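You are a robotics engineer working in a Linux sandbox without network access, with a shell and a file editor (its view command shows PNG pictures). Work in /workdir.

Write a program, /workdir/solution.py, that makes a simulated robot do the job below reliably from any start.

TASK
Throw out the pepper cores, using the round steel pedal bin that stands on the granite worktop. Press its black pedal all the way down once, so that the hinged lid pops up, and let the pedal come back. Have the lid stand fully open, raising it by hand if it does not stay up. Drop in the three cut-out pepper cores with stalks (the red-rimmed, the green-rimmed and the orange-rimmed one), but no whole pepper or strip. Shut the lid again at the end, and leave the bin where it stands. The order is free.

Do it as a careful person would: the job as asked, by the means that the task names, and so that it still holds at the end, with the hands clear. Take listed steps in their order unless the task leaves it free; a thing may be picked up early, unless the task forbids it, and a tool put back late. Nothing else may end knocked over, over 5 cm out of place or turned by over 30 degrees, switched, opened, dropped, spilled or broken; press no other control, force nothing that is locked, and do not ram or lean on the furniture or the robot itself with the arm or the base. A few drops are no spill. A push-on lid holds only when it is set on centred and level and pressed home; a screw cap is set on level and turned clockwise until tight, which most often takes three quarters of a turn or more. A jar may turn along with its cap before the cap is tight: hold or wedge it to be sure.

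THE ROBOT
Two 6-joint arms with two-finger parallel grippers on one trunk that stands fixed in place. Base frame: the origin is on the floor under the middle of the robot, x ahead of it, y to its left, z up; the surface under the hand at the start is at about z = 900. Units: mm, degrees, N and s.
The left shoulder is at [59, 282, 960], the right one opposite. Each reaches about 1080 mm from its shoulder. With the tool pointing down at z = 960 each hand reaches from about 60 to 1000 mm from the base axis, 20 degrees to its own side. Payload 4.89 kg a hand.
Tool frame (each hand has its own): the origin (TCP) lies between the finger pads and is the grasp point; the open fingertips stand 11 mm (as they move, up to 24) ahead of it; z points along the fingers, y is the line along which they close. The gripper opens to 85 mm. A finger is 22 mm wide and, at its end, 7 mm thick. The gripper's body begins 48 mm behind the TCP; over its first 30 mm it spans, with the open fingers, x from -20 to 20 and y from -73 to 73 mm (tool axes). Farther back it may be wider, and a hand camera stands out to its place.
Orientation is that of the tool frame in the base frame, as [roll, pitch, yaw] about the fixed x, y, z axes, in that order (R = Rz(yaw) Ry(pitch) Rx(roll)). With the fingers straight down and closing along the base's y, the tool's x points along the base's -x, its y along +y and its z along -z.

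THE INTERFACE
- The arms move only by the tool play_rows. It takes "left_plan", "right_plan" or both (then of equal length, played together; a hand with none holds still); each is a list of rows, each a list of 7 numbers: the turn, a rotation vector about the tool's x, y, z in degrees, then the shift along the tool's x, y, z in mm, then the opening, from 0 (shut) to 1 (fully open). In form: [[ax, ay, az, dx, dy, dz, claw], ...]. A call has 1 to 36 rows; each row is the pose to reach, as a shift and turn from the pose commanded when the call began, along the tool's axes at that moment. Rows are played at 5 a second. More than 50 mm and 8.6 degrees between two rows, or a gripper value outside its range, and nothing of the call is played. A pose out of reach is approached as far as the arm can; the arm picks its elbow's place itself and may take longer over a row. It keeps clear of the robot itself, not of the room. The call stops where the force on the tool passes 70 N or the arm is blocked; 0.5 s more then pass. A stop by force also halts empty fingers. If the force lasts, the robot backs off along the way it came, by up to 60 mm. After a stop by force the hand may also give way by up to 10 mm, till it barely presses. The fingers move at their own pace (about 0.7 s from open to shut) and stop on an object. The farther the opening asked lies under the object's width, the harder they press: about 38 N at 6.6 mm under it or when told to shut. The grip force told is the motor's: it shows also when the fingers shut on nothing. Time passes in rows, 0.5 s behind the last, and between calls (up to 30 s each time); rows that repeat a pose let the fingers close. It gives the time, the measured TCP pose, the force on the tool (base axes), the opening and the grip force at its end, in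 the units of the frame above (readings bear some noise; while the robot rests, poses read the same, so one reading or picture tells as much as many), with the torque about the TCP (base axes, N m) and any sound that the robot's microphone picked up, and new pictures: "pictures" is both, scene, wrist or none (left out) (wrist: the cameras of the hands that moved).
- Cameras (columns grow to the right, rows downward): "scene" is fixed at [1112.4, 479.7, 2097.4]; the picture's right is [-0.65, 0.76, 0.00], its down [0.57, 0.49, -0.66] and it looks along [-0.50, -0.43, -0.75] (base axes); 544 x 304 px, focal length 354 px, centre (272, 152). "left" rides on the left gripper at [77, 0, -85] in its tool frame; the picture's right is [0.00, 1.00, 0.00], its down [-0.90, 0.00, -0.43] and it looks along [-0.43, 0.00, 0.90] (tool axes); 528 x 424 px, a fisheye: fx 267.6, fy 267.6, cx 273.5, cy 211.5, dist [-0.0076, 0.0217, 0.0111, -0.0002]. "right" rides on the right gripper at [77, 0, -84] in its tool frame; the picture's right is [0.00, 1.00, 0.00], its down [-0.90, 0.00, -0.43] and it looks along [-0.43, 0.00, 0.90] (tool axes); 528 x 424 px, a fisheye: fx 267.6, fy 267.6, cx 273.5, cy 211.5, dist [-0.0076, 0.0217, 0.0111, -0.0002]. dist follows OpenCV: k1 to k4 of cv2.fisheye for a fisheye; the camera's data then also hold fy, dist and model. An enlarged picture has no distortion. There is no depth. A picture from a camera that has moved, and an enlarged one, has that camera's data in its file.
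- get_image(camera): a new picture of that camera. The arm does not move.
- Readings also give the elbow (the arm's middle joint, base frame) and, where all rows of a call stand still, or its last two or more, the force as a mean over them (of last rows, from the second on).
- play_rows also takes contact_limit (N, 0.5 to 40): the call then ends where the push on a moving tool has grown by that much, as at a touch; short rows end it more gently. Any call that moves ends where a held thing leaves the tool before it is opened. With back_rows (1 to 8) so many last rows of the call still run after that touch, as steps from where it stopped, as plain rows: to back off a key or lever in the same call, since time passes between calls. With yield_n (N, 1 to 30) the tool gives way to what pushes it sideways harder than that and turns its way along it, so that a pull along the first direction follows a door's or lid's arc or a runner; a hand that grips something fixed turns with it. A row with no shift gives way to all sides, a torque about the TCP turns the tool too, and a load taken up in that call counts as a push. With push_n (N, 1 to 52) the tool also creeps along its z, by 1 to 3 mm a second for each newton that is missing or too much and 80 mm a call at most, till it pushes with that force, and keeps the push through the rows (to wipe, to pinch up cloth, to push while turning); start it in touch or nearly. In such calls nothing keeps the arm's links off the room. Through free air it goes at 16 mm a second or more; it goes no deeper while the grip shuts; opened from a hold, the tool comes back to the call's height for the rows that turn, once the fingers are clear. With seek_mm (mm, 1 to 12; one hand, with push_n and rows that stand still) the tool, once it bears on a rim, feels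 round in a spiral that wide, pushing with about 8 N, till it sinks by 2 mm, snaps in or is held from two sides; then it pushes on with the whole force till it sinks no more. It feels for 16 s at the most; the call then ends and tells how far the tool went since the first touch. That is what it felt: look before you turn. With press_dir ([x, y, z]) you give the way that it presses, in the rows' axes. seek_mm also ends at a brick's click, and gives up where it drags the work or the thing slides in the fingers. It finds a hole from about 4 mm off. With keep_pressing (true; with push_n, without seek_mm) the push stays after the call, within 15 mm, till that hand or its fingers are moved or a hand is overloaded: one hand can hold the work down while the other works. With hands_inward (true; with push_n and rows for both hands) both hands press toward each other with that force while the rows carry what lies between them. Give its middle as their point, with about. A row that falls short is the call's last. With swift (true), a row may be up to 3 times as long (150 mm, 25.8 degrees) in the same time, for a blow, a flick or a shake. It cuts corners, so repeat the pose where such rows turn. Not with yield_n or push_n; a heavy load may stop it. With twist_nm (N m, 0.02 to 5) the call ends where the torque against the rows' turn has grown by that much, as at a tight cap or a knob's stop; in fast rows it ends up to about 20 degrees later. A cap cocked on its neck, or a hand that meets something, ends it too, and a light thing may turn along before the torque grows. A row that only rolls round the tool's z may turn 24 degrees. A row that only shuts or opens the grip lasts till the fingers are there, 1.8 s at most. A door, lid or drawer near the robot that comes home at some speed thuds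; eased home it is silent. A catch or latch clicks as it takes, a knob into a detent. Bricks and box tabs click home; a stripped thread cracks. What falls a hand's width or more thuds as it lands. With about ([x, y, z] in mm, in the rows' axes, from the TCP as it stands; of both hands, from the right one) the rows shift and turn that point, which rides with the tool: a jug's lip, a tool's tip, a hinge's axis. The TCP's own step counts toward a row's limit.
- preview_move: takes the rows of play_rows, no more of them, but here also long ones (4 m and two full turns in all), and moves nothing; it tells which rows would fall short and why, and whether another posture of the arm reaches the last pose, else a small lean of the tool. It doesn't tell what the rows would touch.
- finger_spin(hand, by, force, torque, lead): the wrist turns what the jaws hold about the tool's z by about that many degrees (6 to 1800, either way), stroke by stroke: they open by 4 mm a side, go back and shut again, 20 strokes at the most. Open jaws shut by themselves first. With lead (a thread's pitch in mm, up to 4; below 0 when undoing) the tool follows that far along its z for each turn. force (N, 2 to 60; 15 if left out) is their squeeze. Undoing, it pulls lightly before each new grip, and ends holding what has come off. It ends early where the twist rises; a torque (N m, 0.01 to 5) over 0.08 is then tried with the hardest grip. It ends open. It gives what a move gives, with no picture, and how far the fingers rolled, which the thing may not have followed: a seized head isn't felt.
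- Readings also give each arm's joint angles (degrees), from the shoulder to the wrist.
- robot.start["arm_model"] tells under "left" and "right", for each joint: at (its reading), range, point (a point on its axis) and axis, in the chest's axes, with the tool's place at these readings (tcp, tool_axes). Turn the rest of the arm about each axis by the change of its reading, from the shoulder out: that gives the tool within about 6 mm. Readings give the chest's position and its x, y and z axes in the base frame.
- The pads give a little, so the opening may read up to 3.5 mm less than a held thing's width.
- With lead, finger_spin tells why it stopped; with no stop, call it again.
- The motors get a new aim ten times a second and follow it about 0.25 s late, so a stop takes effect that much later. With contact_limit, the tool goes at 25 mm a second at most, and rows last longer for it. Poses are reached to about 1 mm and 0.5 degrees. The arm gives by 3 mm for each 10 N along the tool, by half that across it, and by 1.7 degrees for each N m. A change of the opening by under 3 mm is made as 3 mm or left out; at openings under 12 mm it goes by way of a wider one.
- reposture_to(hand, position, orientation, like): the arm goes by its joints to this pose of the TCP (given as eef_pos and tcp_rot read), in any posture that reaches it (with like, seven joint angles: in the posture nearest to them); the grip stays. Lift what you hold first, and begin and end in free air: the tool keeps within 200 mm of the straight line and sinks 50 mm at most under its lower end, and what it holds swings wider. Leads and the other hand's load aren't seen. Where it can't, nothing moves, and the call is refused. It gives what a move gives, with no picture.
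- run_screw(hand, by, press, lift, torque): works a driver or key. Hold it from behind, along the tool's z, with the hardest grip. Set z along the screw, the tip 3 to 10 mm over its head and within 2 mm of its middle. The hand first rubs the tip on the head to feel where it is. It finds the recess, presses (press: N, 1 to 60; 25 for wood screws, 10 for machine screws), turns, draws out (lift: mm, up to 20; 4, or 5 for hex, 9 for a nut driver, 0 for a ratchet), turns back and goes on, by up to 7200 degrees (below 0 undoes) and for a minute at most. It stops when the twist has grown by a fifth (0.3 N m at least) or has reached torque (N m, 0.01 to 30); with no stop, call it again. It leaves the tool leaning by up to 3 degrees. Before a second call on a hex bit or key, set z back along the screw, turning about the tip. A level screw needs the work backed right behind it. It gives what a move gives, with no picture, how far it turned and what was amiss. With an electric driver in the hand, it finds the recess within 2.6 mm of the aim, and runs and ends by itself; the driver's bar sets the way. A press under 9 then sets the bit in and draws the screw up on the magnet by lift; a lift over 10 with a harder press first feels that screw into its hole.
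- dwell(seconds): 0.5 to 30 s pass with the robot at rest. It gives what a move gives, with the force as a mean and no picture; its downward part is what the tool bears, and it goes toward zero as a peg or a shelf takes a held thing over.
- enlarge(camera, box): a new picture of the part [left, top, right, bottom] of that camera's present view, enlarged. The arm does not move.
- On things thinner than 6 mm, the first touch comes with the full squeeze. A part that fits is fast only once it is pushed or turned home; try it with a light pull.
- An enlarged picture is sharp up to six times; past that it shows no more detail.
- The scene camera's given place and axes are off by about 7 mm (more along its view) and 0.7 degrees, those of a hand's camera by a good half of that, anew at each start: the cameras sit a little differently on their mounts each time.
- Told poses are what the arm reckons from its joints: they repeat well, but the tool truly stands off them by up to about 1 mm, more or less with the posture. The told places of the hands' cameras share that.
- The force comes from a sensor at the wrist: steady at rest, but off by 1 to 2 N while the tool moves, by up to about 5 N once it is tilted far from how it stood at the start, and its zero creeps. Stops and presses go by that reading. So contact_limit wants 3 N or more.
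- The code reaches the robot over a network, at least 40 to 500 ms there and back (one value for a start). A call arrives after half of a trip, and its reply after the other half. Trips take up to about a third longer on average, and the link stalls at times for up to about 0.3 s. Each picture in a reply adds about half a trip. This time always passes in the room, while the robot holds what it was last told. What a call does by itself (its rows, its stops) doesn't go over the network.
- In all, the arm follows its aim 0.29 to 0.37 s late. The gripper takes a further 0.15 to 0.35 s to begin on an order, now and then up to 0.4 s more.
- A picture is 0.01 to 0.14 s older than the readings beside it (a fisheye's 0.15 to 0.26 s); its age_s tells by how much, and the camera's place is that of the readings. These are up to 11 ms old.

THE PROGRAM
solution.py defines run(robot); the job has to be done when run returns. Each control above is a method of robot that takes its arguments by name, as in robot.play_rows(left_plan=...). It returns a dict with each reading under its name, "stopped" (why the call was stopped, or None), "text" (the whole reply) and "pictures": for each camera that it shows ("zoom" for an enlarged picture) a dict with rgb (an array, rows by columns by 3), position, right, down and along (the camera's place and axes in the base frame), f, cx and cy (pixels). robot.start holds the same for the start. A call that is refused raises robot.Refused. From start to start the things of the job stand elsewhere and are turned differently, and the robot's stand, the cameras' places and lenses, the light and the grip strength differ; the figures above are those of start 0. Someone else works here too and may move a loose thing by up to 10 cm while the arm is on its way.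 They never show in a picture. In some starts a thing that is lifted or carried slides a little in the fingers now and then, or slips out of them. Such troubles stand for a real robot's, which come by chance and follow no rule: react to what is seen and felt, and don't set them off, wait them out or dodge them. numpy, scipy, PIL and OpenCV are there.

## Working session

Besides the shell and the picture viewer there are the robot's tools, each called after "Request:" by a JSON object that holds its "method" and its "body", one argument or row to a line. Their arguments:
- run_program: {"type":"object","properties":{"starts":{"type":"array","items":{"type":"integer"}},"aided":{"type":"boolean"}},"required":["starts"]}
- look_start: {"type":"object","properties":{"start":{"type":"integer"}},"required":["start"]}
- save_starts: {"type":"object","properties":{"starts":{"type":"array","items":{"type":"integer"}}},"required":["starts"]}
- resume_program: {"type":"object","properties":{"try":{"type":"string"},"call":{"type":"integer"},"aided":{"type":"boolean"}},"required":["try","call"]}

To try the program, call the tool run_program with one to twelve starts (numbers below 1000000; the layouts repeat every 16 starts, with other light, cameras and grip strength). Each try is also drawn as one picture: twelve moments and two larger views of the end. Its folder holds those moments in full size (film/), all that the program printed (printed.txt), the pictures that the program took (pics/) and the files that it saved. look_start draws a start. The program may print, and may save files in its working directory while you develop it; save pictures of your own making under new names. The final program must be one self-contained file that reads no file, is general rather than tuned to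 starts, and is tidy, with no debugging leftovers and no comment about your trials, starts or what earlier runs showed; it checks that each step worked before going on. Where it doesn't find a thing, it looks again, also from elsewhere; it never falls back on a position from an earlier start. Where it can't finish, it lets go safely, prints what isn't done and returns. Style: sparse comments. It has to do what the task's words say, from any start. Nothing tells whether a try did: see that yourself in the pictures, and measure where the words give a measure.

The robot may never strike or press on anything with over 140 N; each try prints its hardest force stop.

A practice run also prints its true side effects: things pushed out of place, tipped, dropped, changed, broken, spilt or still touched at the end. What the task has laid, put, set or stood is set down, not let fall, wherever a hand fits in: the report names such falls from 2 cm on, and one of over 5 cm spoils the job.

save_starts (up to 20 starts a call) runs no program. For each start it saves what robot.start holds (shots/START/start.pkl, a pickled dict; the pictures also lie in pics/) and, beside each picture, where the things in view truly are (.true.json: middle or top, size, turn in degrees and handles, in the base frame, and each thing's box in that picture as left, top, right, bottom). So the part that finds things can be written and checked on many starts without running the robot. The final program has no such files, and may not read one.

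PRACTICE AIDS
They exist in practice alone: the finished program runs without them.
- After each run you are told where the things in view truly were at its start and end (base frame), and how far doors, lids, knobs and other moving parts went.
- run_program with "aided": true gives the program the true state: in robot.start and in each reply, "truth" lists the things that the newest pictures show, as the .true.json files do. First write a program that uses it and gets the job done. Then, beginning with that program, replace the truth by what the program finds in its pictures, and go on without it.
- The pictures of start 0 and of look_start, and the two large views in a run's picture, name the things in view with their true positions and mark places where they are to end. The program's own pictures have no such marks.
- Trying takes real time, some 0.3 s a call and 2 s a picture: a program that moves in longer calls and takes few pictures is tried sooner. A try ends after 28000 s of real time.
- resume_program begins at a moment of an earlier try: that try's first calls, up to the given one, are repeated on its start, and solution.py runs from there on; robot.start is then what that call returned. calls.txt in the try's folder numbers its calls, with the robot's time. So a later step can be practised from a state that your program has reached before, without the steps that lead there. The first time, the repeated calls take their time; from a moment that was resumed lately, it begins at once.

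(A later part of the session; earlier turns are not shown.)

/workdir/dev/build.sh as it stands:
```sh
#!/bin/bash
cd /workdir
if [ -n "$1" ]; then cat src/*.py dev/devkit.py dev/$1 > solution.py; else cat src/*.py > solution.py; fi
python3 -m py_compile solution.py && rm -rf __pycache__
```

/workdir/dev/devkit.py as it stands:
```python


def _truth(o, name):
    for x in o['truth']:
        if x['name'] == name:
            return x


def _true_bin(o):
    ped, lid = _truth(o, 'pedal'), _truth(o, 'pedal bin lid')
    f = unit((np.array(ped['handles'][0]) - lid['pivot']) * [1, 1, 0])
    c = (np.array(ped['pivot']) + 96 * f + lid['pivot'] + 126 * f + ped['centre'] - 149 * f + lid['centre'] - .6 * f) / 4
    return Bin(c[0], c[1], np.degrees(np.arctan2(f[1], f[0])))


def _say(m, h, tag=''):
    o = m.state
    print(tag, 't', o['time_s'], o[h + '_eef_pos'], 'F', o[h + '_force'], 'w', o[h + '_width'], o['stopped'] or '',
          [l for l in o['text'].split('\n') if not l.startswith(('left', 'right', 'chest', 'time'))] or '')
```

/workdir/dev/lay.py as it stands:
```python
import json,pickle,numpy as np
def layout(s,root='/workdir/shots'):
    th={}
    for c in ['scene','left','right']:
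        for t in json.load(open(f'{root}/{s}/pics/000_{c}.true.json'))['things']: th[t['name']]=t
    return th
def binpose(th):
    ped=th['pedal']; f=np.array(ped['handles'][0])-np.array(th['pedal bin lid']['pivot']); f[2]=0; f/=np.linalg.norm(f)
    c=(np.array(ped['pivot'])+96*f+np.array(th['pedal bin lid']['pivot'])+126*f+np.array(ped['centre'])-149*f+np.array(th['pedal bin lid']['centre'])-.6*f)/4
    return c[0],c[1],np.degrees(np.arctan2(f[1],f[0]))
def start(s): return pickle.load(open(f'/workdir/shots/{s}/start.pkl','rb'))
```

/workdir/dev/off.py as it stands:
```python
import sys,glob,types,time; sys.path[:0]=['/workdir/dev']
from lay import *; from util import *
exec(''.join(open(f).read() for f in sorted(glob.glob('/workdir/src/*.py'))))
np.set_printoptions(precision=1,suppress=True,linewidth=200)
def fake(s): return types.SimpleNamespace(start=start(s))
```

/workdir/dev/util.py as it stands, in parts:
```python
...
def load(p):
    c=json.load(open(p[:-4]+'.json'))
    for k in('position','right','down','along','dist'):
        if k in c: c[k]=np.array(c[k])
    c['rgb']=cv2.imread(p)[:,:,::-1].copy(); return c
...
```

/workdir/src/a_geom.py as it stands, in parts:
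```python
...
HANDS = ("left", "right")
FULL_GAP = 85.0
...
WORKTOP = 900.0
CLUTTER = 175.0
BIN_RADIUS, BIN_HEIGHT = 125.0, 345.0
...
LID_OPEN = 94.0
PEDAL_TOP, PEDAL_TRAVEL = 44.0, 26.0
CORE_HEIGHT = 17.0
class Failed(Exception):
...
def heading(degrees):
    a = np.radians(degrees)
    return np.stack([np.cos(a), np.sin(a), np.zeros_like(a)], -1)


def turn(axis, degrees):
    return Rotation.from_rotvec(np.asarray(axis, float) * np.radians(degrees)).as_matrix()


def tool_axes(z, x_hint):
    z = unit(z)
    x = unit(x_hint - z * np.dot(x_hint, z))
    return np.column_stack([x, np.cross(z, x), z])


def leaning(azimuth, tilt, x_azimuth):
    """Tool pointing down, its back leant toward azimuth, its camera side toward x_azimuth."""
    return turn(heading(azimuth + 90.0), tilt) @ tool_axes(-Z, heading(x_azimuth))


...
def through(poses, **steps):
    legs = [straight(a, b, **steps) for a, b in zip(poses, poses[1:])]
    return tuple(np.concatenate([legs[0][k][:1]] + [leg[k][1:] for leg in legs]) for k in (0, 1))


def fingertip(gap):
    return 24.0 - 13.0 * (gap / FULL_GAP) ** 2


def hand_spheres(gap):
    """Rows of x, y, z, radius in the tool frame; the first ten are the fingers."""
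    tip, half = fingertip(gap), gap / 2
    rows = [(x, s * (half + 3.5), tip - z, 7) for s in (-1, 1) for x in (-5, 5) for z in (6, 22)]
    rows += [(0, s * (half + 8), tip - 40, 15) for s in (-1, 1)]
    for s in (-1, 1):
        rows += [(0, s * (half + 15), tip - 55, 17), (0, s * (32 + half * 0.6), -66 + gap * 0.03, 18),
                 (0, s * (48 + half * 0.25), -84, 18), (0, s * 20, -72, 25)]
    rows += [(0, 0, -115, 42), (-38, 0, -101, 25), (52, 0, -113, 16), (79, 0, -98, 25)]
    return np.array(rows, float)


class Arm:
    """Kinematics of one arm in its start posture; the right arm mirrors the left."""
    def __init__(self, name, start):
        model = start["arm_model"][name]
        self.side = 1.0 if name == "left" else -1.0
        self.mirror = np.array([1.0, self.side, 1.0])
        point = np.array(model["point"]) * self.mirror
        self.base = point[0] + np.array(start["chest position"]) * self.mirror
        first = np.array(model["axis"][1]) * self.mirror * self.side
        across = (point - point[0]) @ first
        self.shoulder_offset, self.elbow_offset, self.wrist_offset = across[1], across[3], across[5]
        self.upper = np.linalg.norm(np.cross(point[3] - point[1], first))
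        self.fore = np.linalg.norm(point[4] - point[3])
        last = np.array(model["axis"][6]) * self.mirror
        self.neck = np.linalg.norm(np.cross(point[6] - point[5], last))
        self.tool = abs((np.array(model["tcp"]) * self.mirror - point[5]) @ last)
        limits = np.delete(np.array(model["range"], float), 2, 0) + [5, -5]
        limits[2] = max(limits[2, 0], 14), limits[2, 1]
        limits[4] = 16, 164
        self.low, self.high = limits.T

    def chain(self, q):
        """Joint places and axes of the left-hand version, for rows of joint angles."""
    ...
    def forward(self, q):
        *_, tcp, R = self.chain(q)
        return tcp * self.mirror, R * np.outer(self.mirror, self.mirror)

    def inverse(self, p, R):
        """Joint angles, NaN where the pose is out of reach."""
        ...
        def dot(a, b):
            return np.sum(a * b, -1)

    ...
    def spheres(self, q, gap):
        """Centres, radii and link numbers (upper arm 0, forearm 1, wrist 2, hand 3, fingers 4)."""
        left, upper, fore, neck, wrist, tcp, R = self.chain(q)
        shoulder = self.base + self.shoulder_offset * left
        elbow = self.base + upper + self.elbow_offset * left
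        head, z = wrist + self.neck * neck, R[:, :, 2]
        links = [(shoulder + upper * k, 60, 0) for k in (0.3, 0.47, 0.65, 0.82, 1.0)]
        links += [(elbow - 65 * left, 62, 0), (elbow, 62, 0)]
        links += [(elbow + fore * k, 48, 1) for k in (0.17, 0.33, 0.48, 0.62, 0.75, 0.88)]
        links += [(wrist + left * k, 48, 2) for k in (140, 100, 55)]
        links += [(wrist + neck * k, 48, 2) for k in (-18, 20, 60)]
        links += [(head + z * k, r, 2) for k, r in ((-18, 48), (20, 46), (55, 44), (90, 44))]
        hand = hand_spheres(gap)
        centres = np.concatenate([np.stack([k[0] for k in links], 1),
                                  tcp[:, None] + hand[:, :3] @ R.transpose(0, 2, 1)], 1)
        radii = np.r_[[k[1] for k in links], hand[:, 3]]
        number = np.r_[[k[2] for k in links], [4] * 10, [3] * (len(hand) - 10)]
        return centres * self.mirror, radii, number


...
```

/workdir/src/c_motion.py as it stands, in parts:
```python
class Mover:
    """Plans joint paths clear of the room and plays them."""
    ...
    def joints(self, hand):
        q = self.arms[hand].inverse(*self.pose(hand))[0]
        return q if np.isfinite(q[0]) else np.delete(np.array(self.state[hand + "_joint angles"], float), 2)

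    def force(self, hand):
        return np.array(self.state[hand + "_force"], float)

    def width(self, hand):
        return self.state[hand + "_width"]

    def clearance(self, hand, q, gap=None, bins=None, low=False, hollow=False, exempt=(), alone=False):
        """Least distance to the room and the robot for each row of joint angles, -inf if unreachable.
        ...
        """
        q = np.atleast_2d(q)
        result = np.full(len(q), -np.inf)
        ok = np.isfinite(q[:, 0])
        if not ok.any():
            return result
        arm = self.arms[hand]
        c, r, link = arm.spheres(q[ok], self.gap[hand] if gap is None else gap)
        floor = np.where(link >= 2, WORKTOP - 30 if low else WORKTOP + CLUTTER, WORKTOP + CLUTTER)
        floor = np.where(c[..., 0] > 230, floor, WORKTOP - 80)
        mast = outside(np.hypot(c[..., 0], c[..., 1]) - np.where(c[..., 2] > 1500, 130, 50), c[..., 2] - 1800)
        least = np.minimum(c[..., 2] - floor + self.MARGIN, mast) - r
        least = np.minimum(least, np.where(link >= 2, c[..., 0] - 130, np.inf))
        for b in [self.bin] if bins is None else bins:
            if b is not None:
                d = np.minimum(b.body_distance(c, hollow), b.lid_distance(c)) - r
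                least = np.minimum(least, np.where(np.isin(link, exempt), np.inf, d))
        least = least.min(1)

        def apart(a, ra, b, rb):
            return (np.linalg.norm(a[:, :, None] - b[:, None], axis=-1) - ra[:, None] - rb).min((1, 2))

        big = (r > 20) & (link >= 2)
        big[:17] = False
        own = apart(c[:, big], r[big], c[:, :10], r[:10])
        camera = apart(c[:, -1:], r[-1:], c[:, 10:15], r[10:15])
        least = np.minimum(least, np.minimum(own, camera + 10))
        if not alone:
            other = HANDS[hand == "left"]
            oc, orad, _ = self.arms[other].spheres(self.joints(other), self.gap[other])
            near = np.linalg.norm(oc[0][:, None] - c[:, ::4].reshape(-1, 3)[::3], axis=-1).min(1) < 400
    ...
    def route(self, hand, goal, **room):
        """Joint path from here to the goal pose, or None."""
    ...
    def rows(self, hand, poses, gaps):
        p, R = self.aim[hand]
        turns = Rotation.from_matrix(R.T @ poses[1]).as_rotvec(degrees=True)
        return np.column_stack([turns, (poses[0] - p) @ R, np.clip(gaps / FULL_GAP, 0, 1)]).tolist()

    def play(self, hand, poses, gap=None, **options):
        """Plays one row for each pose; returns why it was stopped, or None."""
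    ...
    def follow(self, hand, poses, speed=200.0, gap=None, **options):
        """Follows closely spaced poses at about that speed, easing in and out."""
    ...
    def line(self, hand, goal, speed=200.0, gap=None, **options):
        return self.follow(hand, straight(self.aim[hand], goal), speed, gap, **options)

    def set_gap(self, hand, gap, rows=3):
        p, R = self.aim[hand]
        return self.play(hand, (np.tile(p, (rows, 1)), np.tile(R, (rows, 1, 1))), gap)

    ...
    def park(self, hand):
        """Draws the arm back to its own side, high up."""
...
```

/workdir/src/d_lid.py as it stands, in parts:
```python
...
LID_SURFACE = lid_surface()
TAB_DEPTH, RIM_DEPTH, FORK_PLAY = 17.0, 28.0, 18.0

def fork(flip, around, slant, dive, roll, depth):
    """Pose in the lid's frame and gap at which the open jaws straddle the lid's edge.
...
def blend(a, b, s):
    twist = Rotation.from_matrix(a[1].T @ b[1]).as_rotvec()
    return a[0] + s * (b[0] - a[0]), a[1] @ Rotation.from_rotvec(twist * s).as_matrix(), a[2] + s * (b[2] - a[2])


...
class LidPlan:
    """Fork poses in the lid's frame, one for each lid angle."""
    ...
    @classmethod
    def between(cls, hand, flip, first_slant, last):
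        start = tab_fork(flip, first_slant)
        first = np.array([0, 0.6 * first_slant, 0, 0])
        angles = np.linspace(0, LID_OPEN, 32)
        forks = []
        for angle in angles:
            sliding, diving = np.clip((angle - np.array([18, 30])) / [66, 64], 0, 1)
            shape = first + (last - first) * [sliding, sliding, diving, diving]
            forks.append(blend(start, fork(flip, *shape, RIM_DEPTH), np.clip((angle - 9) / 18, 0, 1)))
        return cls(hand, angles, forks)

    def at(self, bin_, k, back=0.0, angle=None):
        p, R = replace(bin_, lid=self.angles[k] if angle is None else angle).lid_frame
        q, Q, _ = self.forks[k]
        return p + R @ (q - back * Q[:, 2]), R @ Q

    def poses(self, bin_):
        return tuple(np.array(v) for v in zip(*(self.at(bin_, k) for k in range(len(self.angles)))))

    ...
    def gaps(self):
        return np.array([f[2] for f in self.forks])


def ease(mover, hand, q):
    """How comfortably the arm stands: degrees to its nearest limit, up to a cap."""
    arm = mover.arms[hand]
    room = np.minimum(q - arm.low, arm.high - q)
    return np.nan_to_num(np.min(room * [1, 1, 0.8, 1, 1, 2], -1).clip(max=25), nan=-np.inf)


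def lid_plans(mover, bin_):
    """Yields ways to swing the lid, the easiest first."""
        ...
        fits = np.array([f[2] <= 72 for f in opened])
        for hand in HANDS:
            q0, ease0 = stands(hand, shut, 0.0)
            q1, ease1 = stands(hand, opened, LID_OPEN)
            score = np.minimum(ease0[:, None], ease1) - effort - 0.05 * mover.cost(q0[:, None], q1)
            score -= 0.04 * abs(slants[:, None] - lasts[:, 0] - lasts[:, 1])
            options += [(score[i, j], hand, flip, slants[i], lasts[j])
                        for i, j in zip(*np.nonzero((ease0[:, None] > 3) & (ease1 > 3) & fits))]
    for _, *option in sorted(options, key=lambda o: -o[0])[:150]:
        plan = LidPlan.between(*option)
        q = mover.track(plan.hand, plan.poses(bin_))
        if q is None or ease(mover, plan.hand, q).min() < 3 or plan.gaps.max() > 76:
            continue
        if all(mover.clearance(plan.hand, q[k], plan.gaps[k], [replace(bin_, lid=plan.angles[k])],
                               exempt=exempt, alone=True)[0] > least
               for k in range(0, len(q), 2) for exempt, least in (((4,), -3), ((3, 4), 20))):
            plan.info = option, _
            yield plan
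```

```bash
cd /workdir && python3 - <<'E'
p='src/d_lid.py'; s=open(p).read()
s=s.replace('''    def between(cls, hand, flip, first_slant, last):
''','''    def between(cls, hand, flip, first_slant, last, slide_from):
        """Lifts by the tab; from the angle slide_from on, the fork moves round the edge to its last place."""
''')
s=s.replace('''            sliding, diving = np.clip((angle - np.array([18, 30])) / [66, 64], 0, 1)
            shape = first + (last - first) * [sliding, sliding, diving, diving]
            forks.append(blend(start, fork(flip, *shape, RIM_DEPTH), np.clip((angle - 9) / 18, 0, 1)))''','''            entering, sliding, diving = (np.interp(angle, slide_from + np.array(span), (0, 1))
                                         for span in ((-9, 9), (0, 86 - slide_from), (8, 90 - slide_from)))
            shape = first + (last - first) * [sliding, sliding, diving, diving]
            forks.append(blend(start, fork(flip, *shape, RIM_DEPTH), entering))''')
s=s.replace('''    for _, *option in sorted(options, key=lambda o: -o[0])[:150]:
        plan = LidPlan.between(*option)
''','''    for (_, *option), slide_from in product(sorted(options, key=lambda o: -o[0])[:100], (42, 30, 18)):
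        plan = LidPlan.between(*option, slide_from)
''')
s=s.replace("ease(mover, plan.hand, q).min() < 3 or","ease(mover, plan.hand, q).min() < min(8, ease(mover, plan.hand, q[[0, -1]]).min()) or")
s=s.replace("plan.info = option, _","plan.info = option, slide_from")
s=s.replace("TAB_DEPTH, RIM_DEPTH, FORK_PLAY = 17.0, 28.0, 18.0","RIM_DEPTH, FORK_PLAY = 28.0, 18.0")
open(p,'w').write(s)
p='src/a_geom.py'; s=open(p).read()
s=s.replace('''def hand_spheres(gap):
    """Rows of x, y, z, radius in the tool frame; the first ten are the fingers."""''','''def hand_spheres(gap, loaded=False):
    """Rows of x, y, z, radius in the tool frame; the first eleven are the fingers and their load."""''')
s=s.replace('''    rows += [(0, s * (half + 8), tip - 40, 15) for s in (-1, 1)]
''','''    rows += [(0, s * (half + 8), tip - 40, 15) for s in (-1, 1)]
    rows += [(0, 0, 10, 30) if loaded else (0, 0, -60, 1)]
''')
s=s.replace("[4] * 10, [3] * (len(hand) - 10)","[4] * 11, [3] * (len(hand) - 11)").replace("hand = hand_spheres(gap)","hand = hand_spheres(gap, self.loaded)")
s=s.replace("        self.low, self.high = limits.T\n","        self.low, self.high = limits.T\n        self.loaded = False\n")
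open(p,'w').write(s)
p='src/c_motion.py'; s=open(p).read()
s=s.replace("big = (r > 20) & (link >= 2)","big = (r > 20) & (link >= 2) & (link < 4)")
open(p,'w').write(s)
E
cat > src/e_job.py <<'E'


CAMERA = np.array([77.0, 0.0, -85.0])


def viewpoint(target, azimuth, elevation, distance, roll):
    """Tool pose whose camera sees the target from that side, clear of the fingers."""
    away = heading(azimuth) * np.cos(np.radians(elevation)) + Z * np.sin(np.radians(elevation))
    R = tool_axes(-away, -Z) @ turn(Z, roll) @ turn(Y, 14)
    return target + away * distance - R @ CAMERA, R


def bearing(v):
    return np.degrees(np.arctan2(v[1], v[0]))


def backed(pose, distance):
    return pose[0] - distance * pose[1][..., 2], pose[1]


def raised(pose, height):
    return pose[0] + height * Z, pose[1]


def lowest_finger(R, gap):
    """How far the fingertips' lowest corner hangs under the TCP."""
    return abs(R[2, 0]) * 11 + abs(R[2, 1]) * (gap / 2 + 7) - R[2, 2] * fingertip(gap)


def stacked(poses):
    return np.array([p[0] for p in poses]), np.array([p[1] for p in poses])


class Job:
    def __init__(self, robot):
        self.robot = robot
        self.mover = Mover(robot)
        self.lid_plan = None

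    @property
    def bin(self):
        return self.mover.bin

    def look(self, camera):
        return self.robot.get_image(camera=camera)["pictures"][camera]

    def toward_shoulder(self, hand, point):
        arm = self.mover.arms[hand]
        return bearing((arm.base - 130 * Y) * arm.mirror - point)

    def nearest_hands(self, point):
        return HANDS if point[1] > 0 else HANDS[::-1]

    def survey(self):
        for hand in HANDS:
            p, R = self.mover.pose(hand)
            high = np.array([400.0, p[1], WORKTOP + 570]), leaning(180, 25, 180)
            if self.mover.follow(hand, through([(p, R), (p + [-40, 0, 90], R), high])):
                raise Failed("the hands could not be raised")
        return [self.look(camera) for camera in (*HANDS, "scene")]

    def bin_views(self, hand):
        """Pictures of the bin with the camera rolled different ways, so that its mounting error shows."""
        opened = self.bin.lid > 45
        target = self.bin.place([0, 0, 330 if opened else 225])
        home = self.toward_shoulder(hand, target)
        side = self.mover.arms[hand].side
        views = []
        for swing, elevation, roll in ((-35 * side, 30, -90 * side), (0, 50, 0), (35 * side, 30, 90 * side)):
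            for farther, lower, share in product((0, -60, 60), (0, 12, 24), (1, 0.5, 0, 1.6)):
                pose = viewpoint(target, home + swing * share, elevation - lower, (480 if opened else 400) + farther, roll)
                q = self.mover.arms[hand].inverse(*pose)
                if self.mover.clearance(hand, q, alone=True)[0] > 45 and self.mover.travel(hand, pose):
                    views.append(self.look(hand))
                    break
        return views

    def crowding(self, poses, gap):
        return np.zeros(len(poses[0]))

    def pedal_ways(self):
        """Yields hand, touch pose and standoff pose for pressing the pedal, the best first."""
        mover, options = self.mover, []
        swept = [replace(self.bin, lid=angle) for angle in (0, 25, 50, 70)]
        touches, effort = [], []
        for across, lean, tilt, spin in product((0, -20, 20), range(-60, 61, 20), (18, 28, 40, 52), range(0, 360, 30)):
            R = leaning(self.bin.yaw + lean, tilt, self.bin.yaw + lean + spin)
            tip = self.bin.place([154, across, PEDAL_TOP])
            touches.append((tip - R[:, 2] * fingertip(0) * [1, 1, 0] + lowest_finger(R, 0) * Z, R))
            effort.append(0.1 * abs(across) + 0.04 * abs(lean) + 0.15 * abs(tilt - 24) + 2 * abs(np.sin(np.radians(spin))))
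        touch = stacked(touches)
        stands = (touch[0] - touch[1][:, :, 2] * 110 + 110 * Z, touch[1])
        bottom = raised(touch, -PEDAL_TRAVEL - 4)
        crowd = self.crowding(bottom, 0) + self.crowding(backed(touch, 55), 0)
        for hand in HANDS:
            arm = mover.arms[hand]
            q, above = arm.inverse(*bottom), arm.inverse(*stands)
            clear = np.minimum(mover.clearance(hand, q, 0, swept, low=True, exempt=(4,), alone=True),
                               mover.clearance(hand, above, 0, alone=True))
            comfort = np.minimum(ease(mover, hand, q), ease(mover, hand, above))
            score = 0.5 * comfort + 0.4 * np.minimum(clear, 25) - effort - crowd
            score -= 0.02 * mover.cost(mover.joints(hand), above)
            options += [(score[k], hand, k) for k in np.nonzero((clear > 10) & (comfort > 4))[0]]
        for _, hand, k in sorted(options, key=lambda o: -o[0])[:30]:
            yield hand, touches[k], (stands[0][k], stands[1][k])

    def press_pedal(self):
        mover = self.mover
        for hand, touch, stand in self.pedal_ways():
            mover.park(HANDS[hand == "left"])
            if mover.travel(hand, stand, gap=0):
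                break
        else:
            raise Failed("no way to reach the pedal")
        self.look(hand)
        hover = raised(touch, 10)
        way_in = [stand, backed(hover, 110), hover]
        stopped = mover.follow(hand, through(way_in), 120)
        clicked, depth, travel = False, PEDAL_TRAVEL + 3, 0.0
        while not stopped:
            stopped = mover.line(hand, raised(touch, -depth), 30)
            clicked |= "click" in mover.state["text"]
            before, travel = travel, touch[0][2] - mover.pose(hand)[0][2]
            self.log('pedal', depth, travel, mover.force(hand), clicked)
            if (travel - before < 1.0 and travel > PEDAL_TRAVEL - 6) or mover.force(hand)[2] > 48 or depth > 60:
                break
            depth += 3
        self.look("scene")
        mover.line(hand, raised(touch, -10), 15)
        mover.line(hand, raised(touch, 3), 3)
        self.log('let go', mover.state['text'][-40:])
        mover.follow(hand, through([mover.aim[hand]] + way_in[::-1]), 120)
        if not clicked:
            raise Failed("the pedal did not go all the way down")

    def engage_lid(self, k):
        """Brings a fork to its standoff at that end of the swing."""
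        for plan in lid_plans(self.mover, self.bin):
            self.mover.park(HANDS[plan.hand == "left"])
            if self.mover.travel(plan.hand, plan.at(self.bin, k, 70), gap=plan.gaps[k] + (14 if k else 0)):
                self.log(plan.info)
                return plan
        raise Failed("no way to reach the lid")

    def open_lid(self):
        mover = self.mover
        plan = self.engage_lid(0)
        hand = plan.hand
        self.look(hand)
        mover.line(hand, plan.at(self.bin, 0), 50)
        mover.follow(hand, plan.poses(self.bin), 100, plan.gaps)
        opened = replace(self.bin, lid=LID_OPEN)
        origin, axes = opened.lid_frame
        lever = np.dot(plan.at(self.bin, -1)[0] - origin, axes[:, 0])
        angle, rest = LID_OPEN, None
        while angle < LID_OPEN + 12:
            mover.play(hand, stacked([plan.at(self.bin, -1, angle=angle)] * 4))
            push = -np.dot(mover.state[hand + "_mean force"], axes[:, 2])
            rest = push if rest is None else min(rest, push)
            self.log('stop', round(angle, 1), round(push - rest, 1))
            if push - rest > 1.3:
                break
            angle += np.degrees(2.0 / lever)
        mover.set_gap(hand, plan.gaps[-1] + 14)
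        mover.line(hand, backed(mover.aim[hand], 70), 60)
        mover.bin = opened
        self.look(hand)

    def shut_lid(self):
        mover = self.mover
        plan = self.engage_lid(-1)
        hand = plan.hand
        self.look(hand)
        mover.line(hand, plan.at(self.bin, -1), 50)
        p, R = plan.poses(self.bin)
        mover.follow(hand, (p[:2:-1], R[:2:-1]), 100, plan.gaps[:2:-1])
        mover.follow(hand, (p[3::-1], R[3::-1]), 20, plan.gaps[3::-1])
        self.log('shut', mover.state['text'][-30:])
        mover.line(hand, plan.at(self.bin, 0, 70), 60)
        mover.bin = replace(self.bin, lid=0.0)

    def hover_over(self, place):
        """Brings a hand's camera over that place on the worktop; returns the hand, or None."""
        mover, options = self.mover, []
        axes = [leaning(lean, tilt, spin) for tilt in (0, 15, 30, 45)
                for lean in (range(0, 360, 45) if tilt else [0]) for spin in range(0, 360, 45)]
        R = np.array(axes)
        z = R[:, :, 2]
        p = place - z * ((WORKTOP + CLUTTER + 50 - place[2]) / -z[:, 2:])
        for rank, hand in enumerate(self.nearest_hands(place)):
            q = mover.arms[hand].inverse(p, R)
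            good = (mover.clearance(hand, q, FULL_GAP, alone=True) > 25) & (ease(mover, hand, q) > 3)
            cost = 0.6 * np.degrees(np.arccos(-z[:, 2].clip(-1))) + 0.15 * mover.cost(mover.joints(hand), q) + 15 * rank
            options += [(cost[k], hand, k) for k in np.nonzero(good)[0]]
        for _, hand, k in sorted(options, key=lambda o: o[0])[:12]:
            if mover.travel(hand, (p[k], R[k]), gap=FULL_GAP):
                return hand
        return None

    def drop_ways(self, hand, q_from):
        """Release poses in the bin's mouth with their standoffs, the best first."""
        mover, arm = self.mover, self.mover.arms[hand]
        home = self.toward_shoulder(hand, self.bin.place([0, 0, 0]))
        drops, effort = [], []
        for swing, tilt, spin, nearer, sunk in product(range(-90, 91, 30), (10, 25, 40, 55, 70), range(0, 360, 45),
                                                       (0, 35), (45, 10, -20)):
            place = self.bin.place([15, 0, BIN_HEIGHT - sunk]) + heading(home + swing) * nearer
            drops.append((place, leaning(home + swing, tilt, home + swing + spin)))
            effort.append(0.15 * tilt + 0.1 * nearer - 0.25 * sunk)
        drop = stacked(drops)
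        above = backed((drop[0] * [1, 1, 0] + Z * (WORKTOP + BIN_HEIGHT + 55), drop[1]), 25)
        q, q_above = arm.inverse(*drop), arm.inverse(*above)
        comfort = np.minimum(ease(mover, hand, q), ease(mover, hand, q_above))
        q[comfort < 3] = q_above[comfort < 3] = np.nan
        clear = np.minimum.reduce([mover.clearance(hand, v, DROP_GAP, hollow=True, alone=True)
                                   for v in (q, (q + q_above) / 2, q_above)])
        score = 0.5 * comfort + 0.5 * np.minimum(clear, 35) - effort - 0.12 * mover.cost(q_from, q_above)
        good = np.nonzero(clear > 18)[0]
        return [(drops[k], (above[0][k], above[1][k])) for k in good[np.argsort(-score[good])]]

    def grasp_ways(self, core):
        """Yields hand, grasp pose, standoff and gap, the best first."""
        mover, options = self.mover, []
        grasps, effort = [], []
        for off, flip, tilt in product((0, -15, 15, -30, 30, -45, 45), (0, 180), (0, 12, 24, 36)):
            for lean in range(0, 360, 45) if tilt else [0]:
                R = leaning(core.yaw + lean, tilt, core.yaw + off + flip)
                height = 3 + max(lowest_finger(R, gap) for gap in (25, 45, GRASP_GAP))
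                grasps.append((core.place + R[:, 2] * (height - CORE_HEIGHT) / R[2, 2], R))
                effort.append(0.004 * off ** 2 + tilt * (0.15 + 0.3 * abs(np.sin(np.radians(lean)))))
        grasp = stacked(grasps)
        stands = raised(backed(grasp, 100), 105)
        crowd = self.crowding(grasp, GRASP_GAP) + self.crowding(backed(grasp, 50), GRASP_GAP)
        for rank, hand in enumerate(self.nearest_hands(core.place)):
            arm = mover.arms[hand]
            if not self.drop_ways(hand, mover.joints(hand)):
                continue
            q, above = arm.inverse(*grasp), arm.inverse(*stands)
            clear = np.minimum(mover.clearance(hand, q, GRASP_GAP, low=True, alone=True),
                               mover.clearance(hand, above, GRASP_GAP, alone=True))
            comfort = np.minimum(ease(mover, hand, q), ease(mover, hand, above))
            score = 0.3 * comfort + 0.5 * np.minimum(clear, 25) - effort - crowd - 3 * rank
            score -= 0.03 * mover.cost(mover.joints(hand), above)
            options += [(score[k], hand, k) for k in np.nonzero((clear > 6) & (comfort > 3))[0]]
        for _, hand, k in sorted(options, key=lambda o: -o[0])[:12]:
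            yield hand, grasps[k], (stands[0][k], stands[1][k])

    def pick(self, core):
        mover = self.mover
        for hand, grasp, stand in self.grasp_ways(core):
            if mover.travel(hand, stand, gap=GRASP_GAP):
                break
        else:
            return None
        self.log('grasp', hand, Rotation.from_matrix(grasp[1]).as_euler('xyz', degrees=True).round())
        self.look(hand)
        mover.follow(hand, through([stand, backed(grasp, 100), backed(grasp, 60)]), 150)
        self.look(hand)
        mover.line(hand, grasp, 80)
        mover.set_gap(hand, 0, 5)
        self.log('shut', mover.width(hand), mover.state[hand + '_grip_force'], mover.force(hand))
        stopped = mover.follow(hand, through([grasp, backed(grasp, 100), stand]), 150)
        self.log('lifted', mover.width(hand), stopped)
        self.look(hand)
        return hand if not stopped and mover.width(hand) > 8 else None

    def throw_out(self, hand):
        mover = self.mover
        mover.arms[hand].loaded = True
        for drop, above in self.drop_ways(hand, mover.joints(hand))[:10]:
            path = mover.route(hand, above, gap=45)
            if path is not None:
                break
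        stopped = mover.follow(hand, mover.arms[hand].forward(path)) or mover.line(hand, drop, 100)
        self.log('drop', stopped, mover.width(hand), Rotation.from_matrix(drop[1]).as_euler('xyz', degrees=True).round(), drop[0].round())
        mover.set_gap(hand, DROP_GAP, 6)
        self.log(mover.state['text'][-30:])
        mover.arms[hand].loaded = False
        if not stopped:
            self.look(hand)
            mover.line(hand, above, 120)

    def log(self, *a):
        print(self.mover.state['time_s'], *a)


GRASP_GAP, DROP_GAP = 70.0, 66.0


@dataclass
class Core:
    place: np.ndarray
    yaw: float
E
cat > dev/x4.py <<'E'


def run(robot):
    import json
    j = Job(robot); m = j.mover
    th = {t['name']: t for t in robot.start['truth']}
    rec = []
    def look(cam):
        o = robot.get_image(camera=cam)
        for t in o['truth']:
            th[t['name']] = t
        rec.append(dict(cam=cam, tag=j.tag, things=json.loads(json.dumps(th)), pose=[v.tolist() for v in m.pose(cam)] if cam != 'scene' else None, gap=m.width(cam) if cam != 'scene' else 0))
        json.dump(rec, open('rec.json', 'w'))
        return o['pictures'][cam]
    j.look = look
    j.tag = 'survey'; j.survey()
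    m.bin = _true_bin(dict(truth=th.values()))
    h = j.nearest_hands([0, m.bin.y])[0]
    j.tag = 'bin'; j.bin_views(h)
    j.tag = 'pedal'; j.press_pedal()
    j.tag = 'open'; j.open_lid()
    for name in ('red', 'green', 'orange'):
        for attempt in range(3):
            t = th[name + ' pepper core']
            j.tag = 'hover ' + name
            h = j.hover_over(np.array(t['centre']))
            look(h)
            t = th[name + ' pepper core']
            j.tag = 'pick ' + name
            h = j.pick(Core(np.array(t['centre']) * [1, 1, 0] + Z * 917, t['yaw']))
            if h:
                j.tag = 'drop ' + name
                j.throw_out(h)
                break
    j.tag = 'binopen'; j.bin_views(j.nearest_hands([0, m.bin.y])[0])
    j.tag = 'shut'; j.shut_lid()
    for h in HANDS:
        m.park(h)
    j.tag = 'end'; look('scene')
E
dev/build.sh x4.py
```

```text
(no output)
```

Request:
{"method": "run_program", "body": {
  "starts": [6],
  "aided": true
}}

```text
start 6: the program crashed; ended at 19 s after 11 calls; force stops 0; side effects: none; picture: runs/008_start6/film.png
truly, at the start (base frame, mm): pedal middle [494.0, -149.0, 939.0], turned to -0.0 degrees (shut 0.0, open 6.0); pedal bin lid middle [617.0, -232.0, 1263.0], turned to -0.0 degrees (shut 0.0, open 94.0); red pepper core middle [456.0, 78.0, 917.0], turned -3.0 degrees; green pepper core middle [502.0, 258.0, 918.0], turned -82.0 degrees; orange pepper core middle [538.0, 111.0, 917.0], turned 108.0 degrees; red bell pepper middle [480.0, 398.0, 936.0], turned -70.0 degrees; green bell pepper middle [575.0, 414.0, 934.0], turned 105.0 degrees; pedal bin middle [618.0, -233.0, 1072.0], turned -124.0 degrees; lid middle [765.0, 255.0, 959.0], turned 2.0 degrees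; lid middle [765.0, 135.0, 959.0], turned -2.0 degrees; food box middle [765.0, 255.0, 930.0], turned 2.0 degrees; red pepper strip middle [710.0, 444.0, 912.0], turned -102.0 degrees; food box middle [765.0, 135.0, 930.0], turned -2.0 degrees; red pepper strip middle [735.0, 452.0, 911.0], turned -81.0 degrees; flat paper towel middle [530.0, 555.0, 900.0], its own corners [[421.0, 619.0, 900.0], [429.0, 480.0, 900.0], [639.0, 491.0, 900.0], [631.0, 630.0, 900.0]], 100% lying open; green pepper strip middle [761.0, 428.0, 911.0], turned 82.0 degrees
truly, at the end (base frame, mm): pedal middle [494.0, -149.0, 939.0], turned to -0.0 degrees (shut 0.0, open 6.0); pedal bin lid middle [617.0, -232.0, 1263.0], turned to -0.0 degrees (shut 0.0, open 94.0); red pepper core middle [456.0, 78.0, 917.0], turned -3.0 degrees; green pepper core middle [502.0, 258.0, 918.0], turned -82.0 degrees; orange pepper core middle [538.0, 111.0, 917.0], turned 108.0 degrees; pedal bin middle [618.0, -233.0, 1072.0], turned -124.0 degrees; freezer bag middle [785.0, -50.0, 957.0]; lid middle [765.0, 135.0, 959.0], turned -2.0 degrees; food box middle [765.0, 135.0, 930.0], turned -2.0 degrees
truly, parts that move: pedal turns from 0 (shut) to 6 (open) degrees: -0 at the start, -0 to -0 on the way, -0 at the end; pedal bin lid turns from 0 (shut) to 94 (open) degrees: -0 at the start, -0 to -0 on the way, -0 at the end
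Traceback (most recent call last):
  File "solution.py", line 854, in run
    j.tag = 'pedal'; j.press_pedal()
                     ~~~~~~~~~~~~~^^
  File "solution.py", line 636, in press_pedal
    raise Failed("no way to reach the pedal")
<run_path>.Failed: no way to reach the pedal
```

```bash
cd /workdir && python3 - <<'E'
p='src/c_motion.py'; s=open(p).read()
s=s.replace('''        floor = np.where(link >= 2, WORKTOP - 30 if low else WORKTOP + CLUTTER, WORKTOP + CLUTTER)
        floor = np.where(c[..., 0] > 230, floor, WORKTOP - 80)
''','''        floor = np.where(link > 2, -60, CLUTTER - 60) if low else CLUTTER - self.MARGIN
        floor = WORKTOP + np.where(c[..., 0] > 230, floor, -100)
''')
s=s.replace("np.minimum(c[..., 2] - floor + self.MARGIN, mast) - r","np.minimum(c[..., 2] - floor, mast) - r")
open(p,'w').write(s)
E
cat >> dev/off.py <<'E'
class FakeRobot:
    def __init__(s,k):
        s.start=start(k); s.o={a:b for a,b in s.start.items() if a!='pictures'}; s.arms={h:Arm(h,s.start) for h in HANDS}; s.calls=0; s.th=layout(k); s.start['truth']=list(s.th.values()); s.trace=[]
    def play_rows(s,left_plan=None,right_plan=None,**k):
        h='left' if left_plan else 'right'; rows=np.array(left_plan or right_plan); s.calls+=1
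        assert len(rows)<=36
        d=np.diff(np.vstack([np.zeros(7),rows]),axis=0); assert np.linalg.norm(d[:,3:6],axis=1).max()<50
        rr=Rotation.from_rotvec(np.vstack([np.zeros(3),rows[:,:3]]),degrees=True); assert np.degrees((rr[:-1].inv()*rr[1:]).magnitude()).max()<8.6
        p=np.array(s.o[h+'_eef_pos']); R=Rotation.from_euler('xyz',s.o[h+'_tcp_rot'],degrees=True).as_matrix()
        s.trace+=[(h,p+R@r[3:6]) for r in rows]
        p=p+R@rows[-1,3:6]; R=R@Rotation.from_rotvec(rows[-1,:3],degrees=True).as_matrix()
        s.o[h+'_eef_pos']=p.tolist(); s.o[h+'_tcp_rot']=Rotation.from_matrix(R).as_euler('xyz',degrees=True).tolist()
        q=s.arms[h].inverse(p,R)[0]
        if np.isnan(q[0]): print('   UNREACHABLE',h,p)
        s.o[h+'_joint angles']=np.insert(q,2,0).tolist(); s.o[h+'_width']=max(rows[-1,6]*85,40); s.o[h+'_mean force']=[0,0,0]
        s.o['time_s']=round(s.o['time_s']+len(rows)*.2+.8,1); s.o['text']='click'; s.o['stopped']=None
        return dict(s.o)
    def get_image(s,camera): return dict(pictures={camera:None},truth=[])
E
cat > /tmp/a.py <<'E'
exec(open('/workdir/dev/off.py').read())
exec(open('/workdir/dev/devkit.py').read()); exec(open('/workdir/dev/x4.py').read())
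import os; os.chdir('/tmp')
Job.log=lambda self,*a: print('    ',*a) if a[0] in('grasp','drop') and V else None
V=len(sys.argv)>1
for s in [int(a) for a in sys.argv[1:]] or range(16):
    r=FakeRobot(s); t=time.time()
    try: run(r); print(s,'ok',r.o['time_s'],r.calls,round(time.time()-t,1))
    except Exception as e:
        import traceback; print(s,repr(e),traceback.format_exc().split('\n')[-5:-2])
E
python3 /tmp/a.py
```

```text
0 Failed('no way to reach the pedal') ['         ~~~^^^', '  File "<string>", line 20, in run', '  File "<string>", line 636, in press_pedal']
1 Failed('no way to reach the pedal') ['         ~~~^^^', '  File "<string>", line 20, in run', '  File "<string>", line 636, in press_pedal']
2 Failed('no way to reach the pedal') ['         ~~~^^^', '  File "<string>", line 20, in run', '  File "<string>", line 636, in press_pedal']
3 Failed('no way to reach the pedal') ['         ~~~^^^', '  File "<string>", line 20, in run', '  File "<string>", line 636, in press_pedal']
4 Failed('no way to reach the pedal') ['         ~~~^^^', '  File "<string>", line 20, in run', '  File "<string>", line 636, in press_pedal']
5 Failed('no way to reach the pedal') ['         ~~~^^^', '  File "<string>", line 20, in run', '  File "<string>", line 636, in press_pedal']
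6 Failed('no way to reach the pedal') ['         ~~~^^^', '  File "<string>", line 20, in run', '  File "<string>", line 636, in press_pedal']
7 Failed('no way to reach the pedal') ['         ~~~^^^', '  File "<string>", line 20, in run', '  File "<string>", line 636, in press_pedal']
8 Failed('no way to reach the pedal') ['         ~~~^^^', '  File "<string>", line 20, in run', '  File "<string>", line 636, in press_pedal']
9 Failed('no way to reach the pedal') ['         ~~~^^^', '  File "<string>", line 20, in run', '  File "<string>", line 636, in press_pedal']
10 Failed('no way to reach the pedal') ['         ~~~^^^', '  File "<string>", line 20, in run', '  File "<string>", line 636, in press_pedal']
11 Failed('no way to reach the pedal') ['         ~~~^^^', '  File "<string>", line 20, in run', '  File "<string>", line 636, in press_pedal']
12 Failed('no way to reach the pedal') ['         ~~~^^^', '  File "<string>", line 20, in run', '  File "<string>", line 636, in press_pedal']
13 Failed('no way to reach the pedal') ['         ~~~^^^', '  File "<string>", line 20, in run', '  File "<string>", line 636, in press_pedal']
14 Failed('no way to reach the pedal') ['         ~~~^^^', '  File "<string>", line 20, in run', '  File "<string>", line 636, in press_pedal']
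15 Failed('no way to reach the pedal') ['         ~~~^^^', '  File "<string>", line 20, in run', '  File "<string>", line 636, in press_pedal']
```

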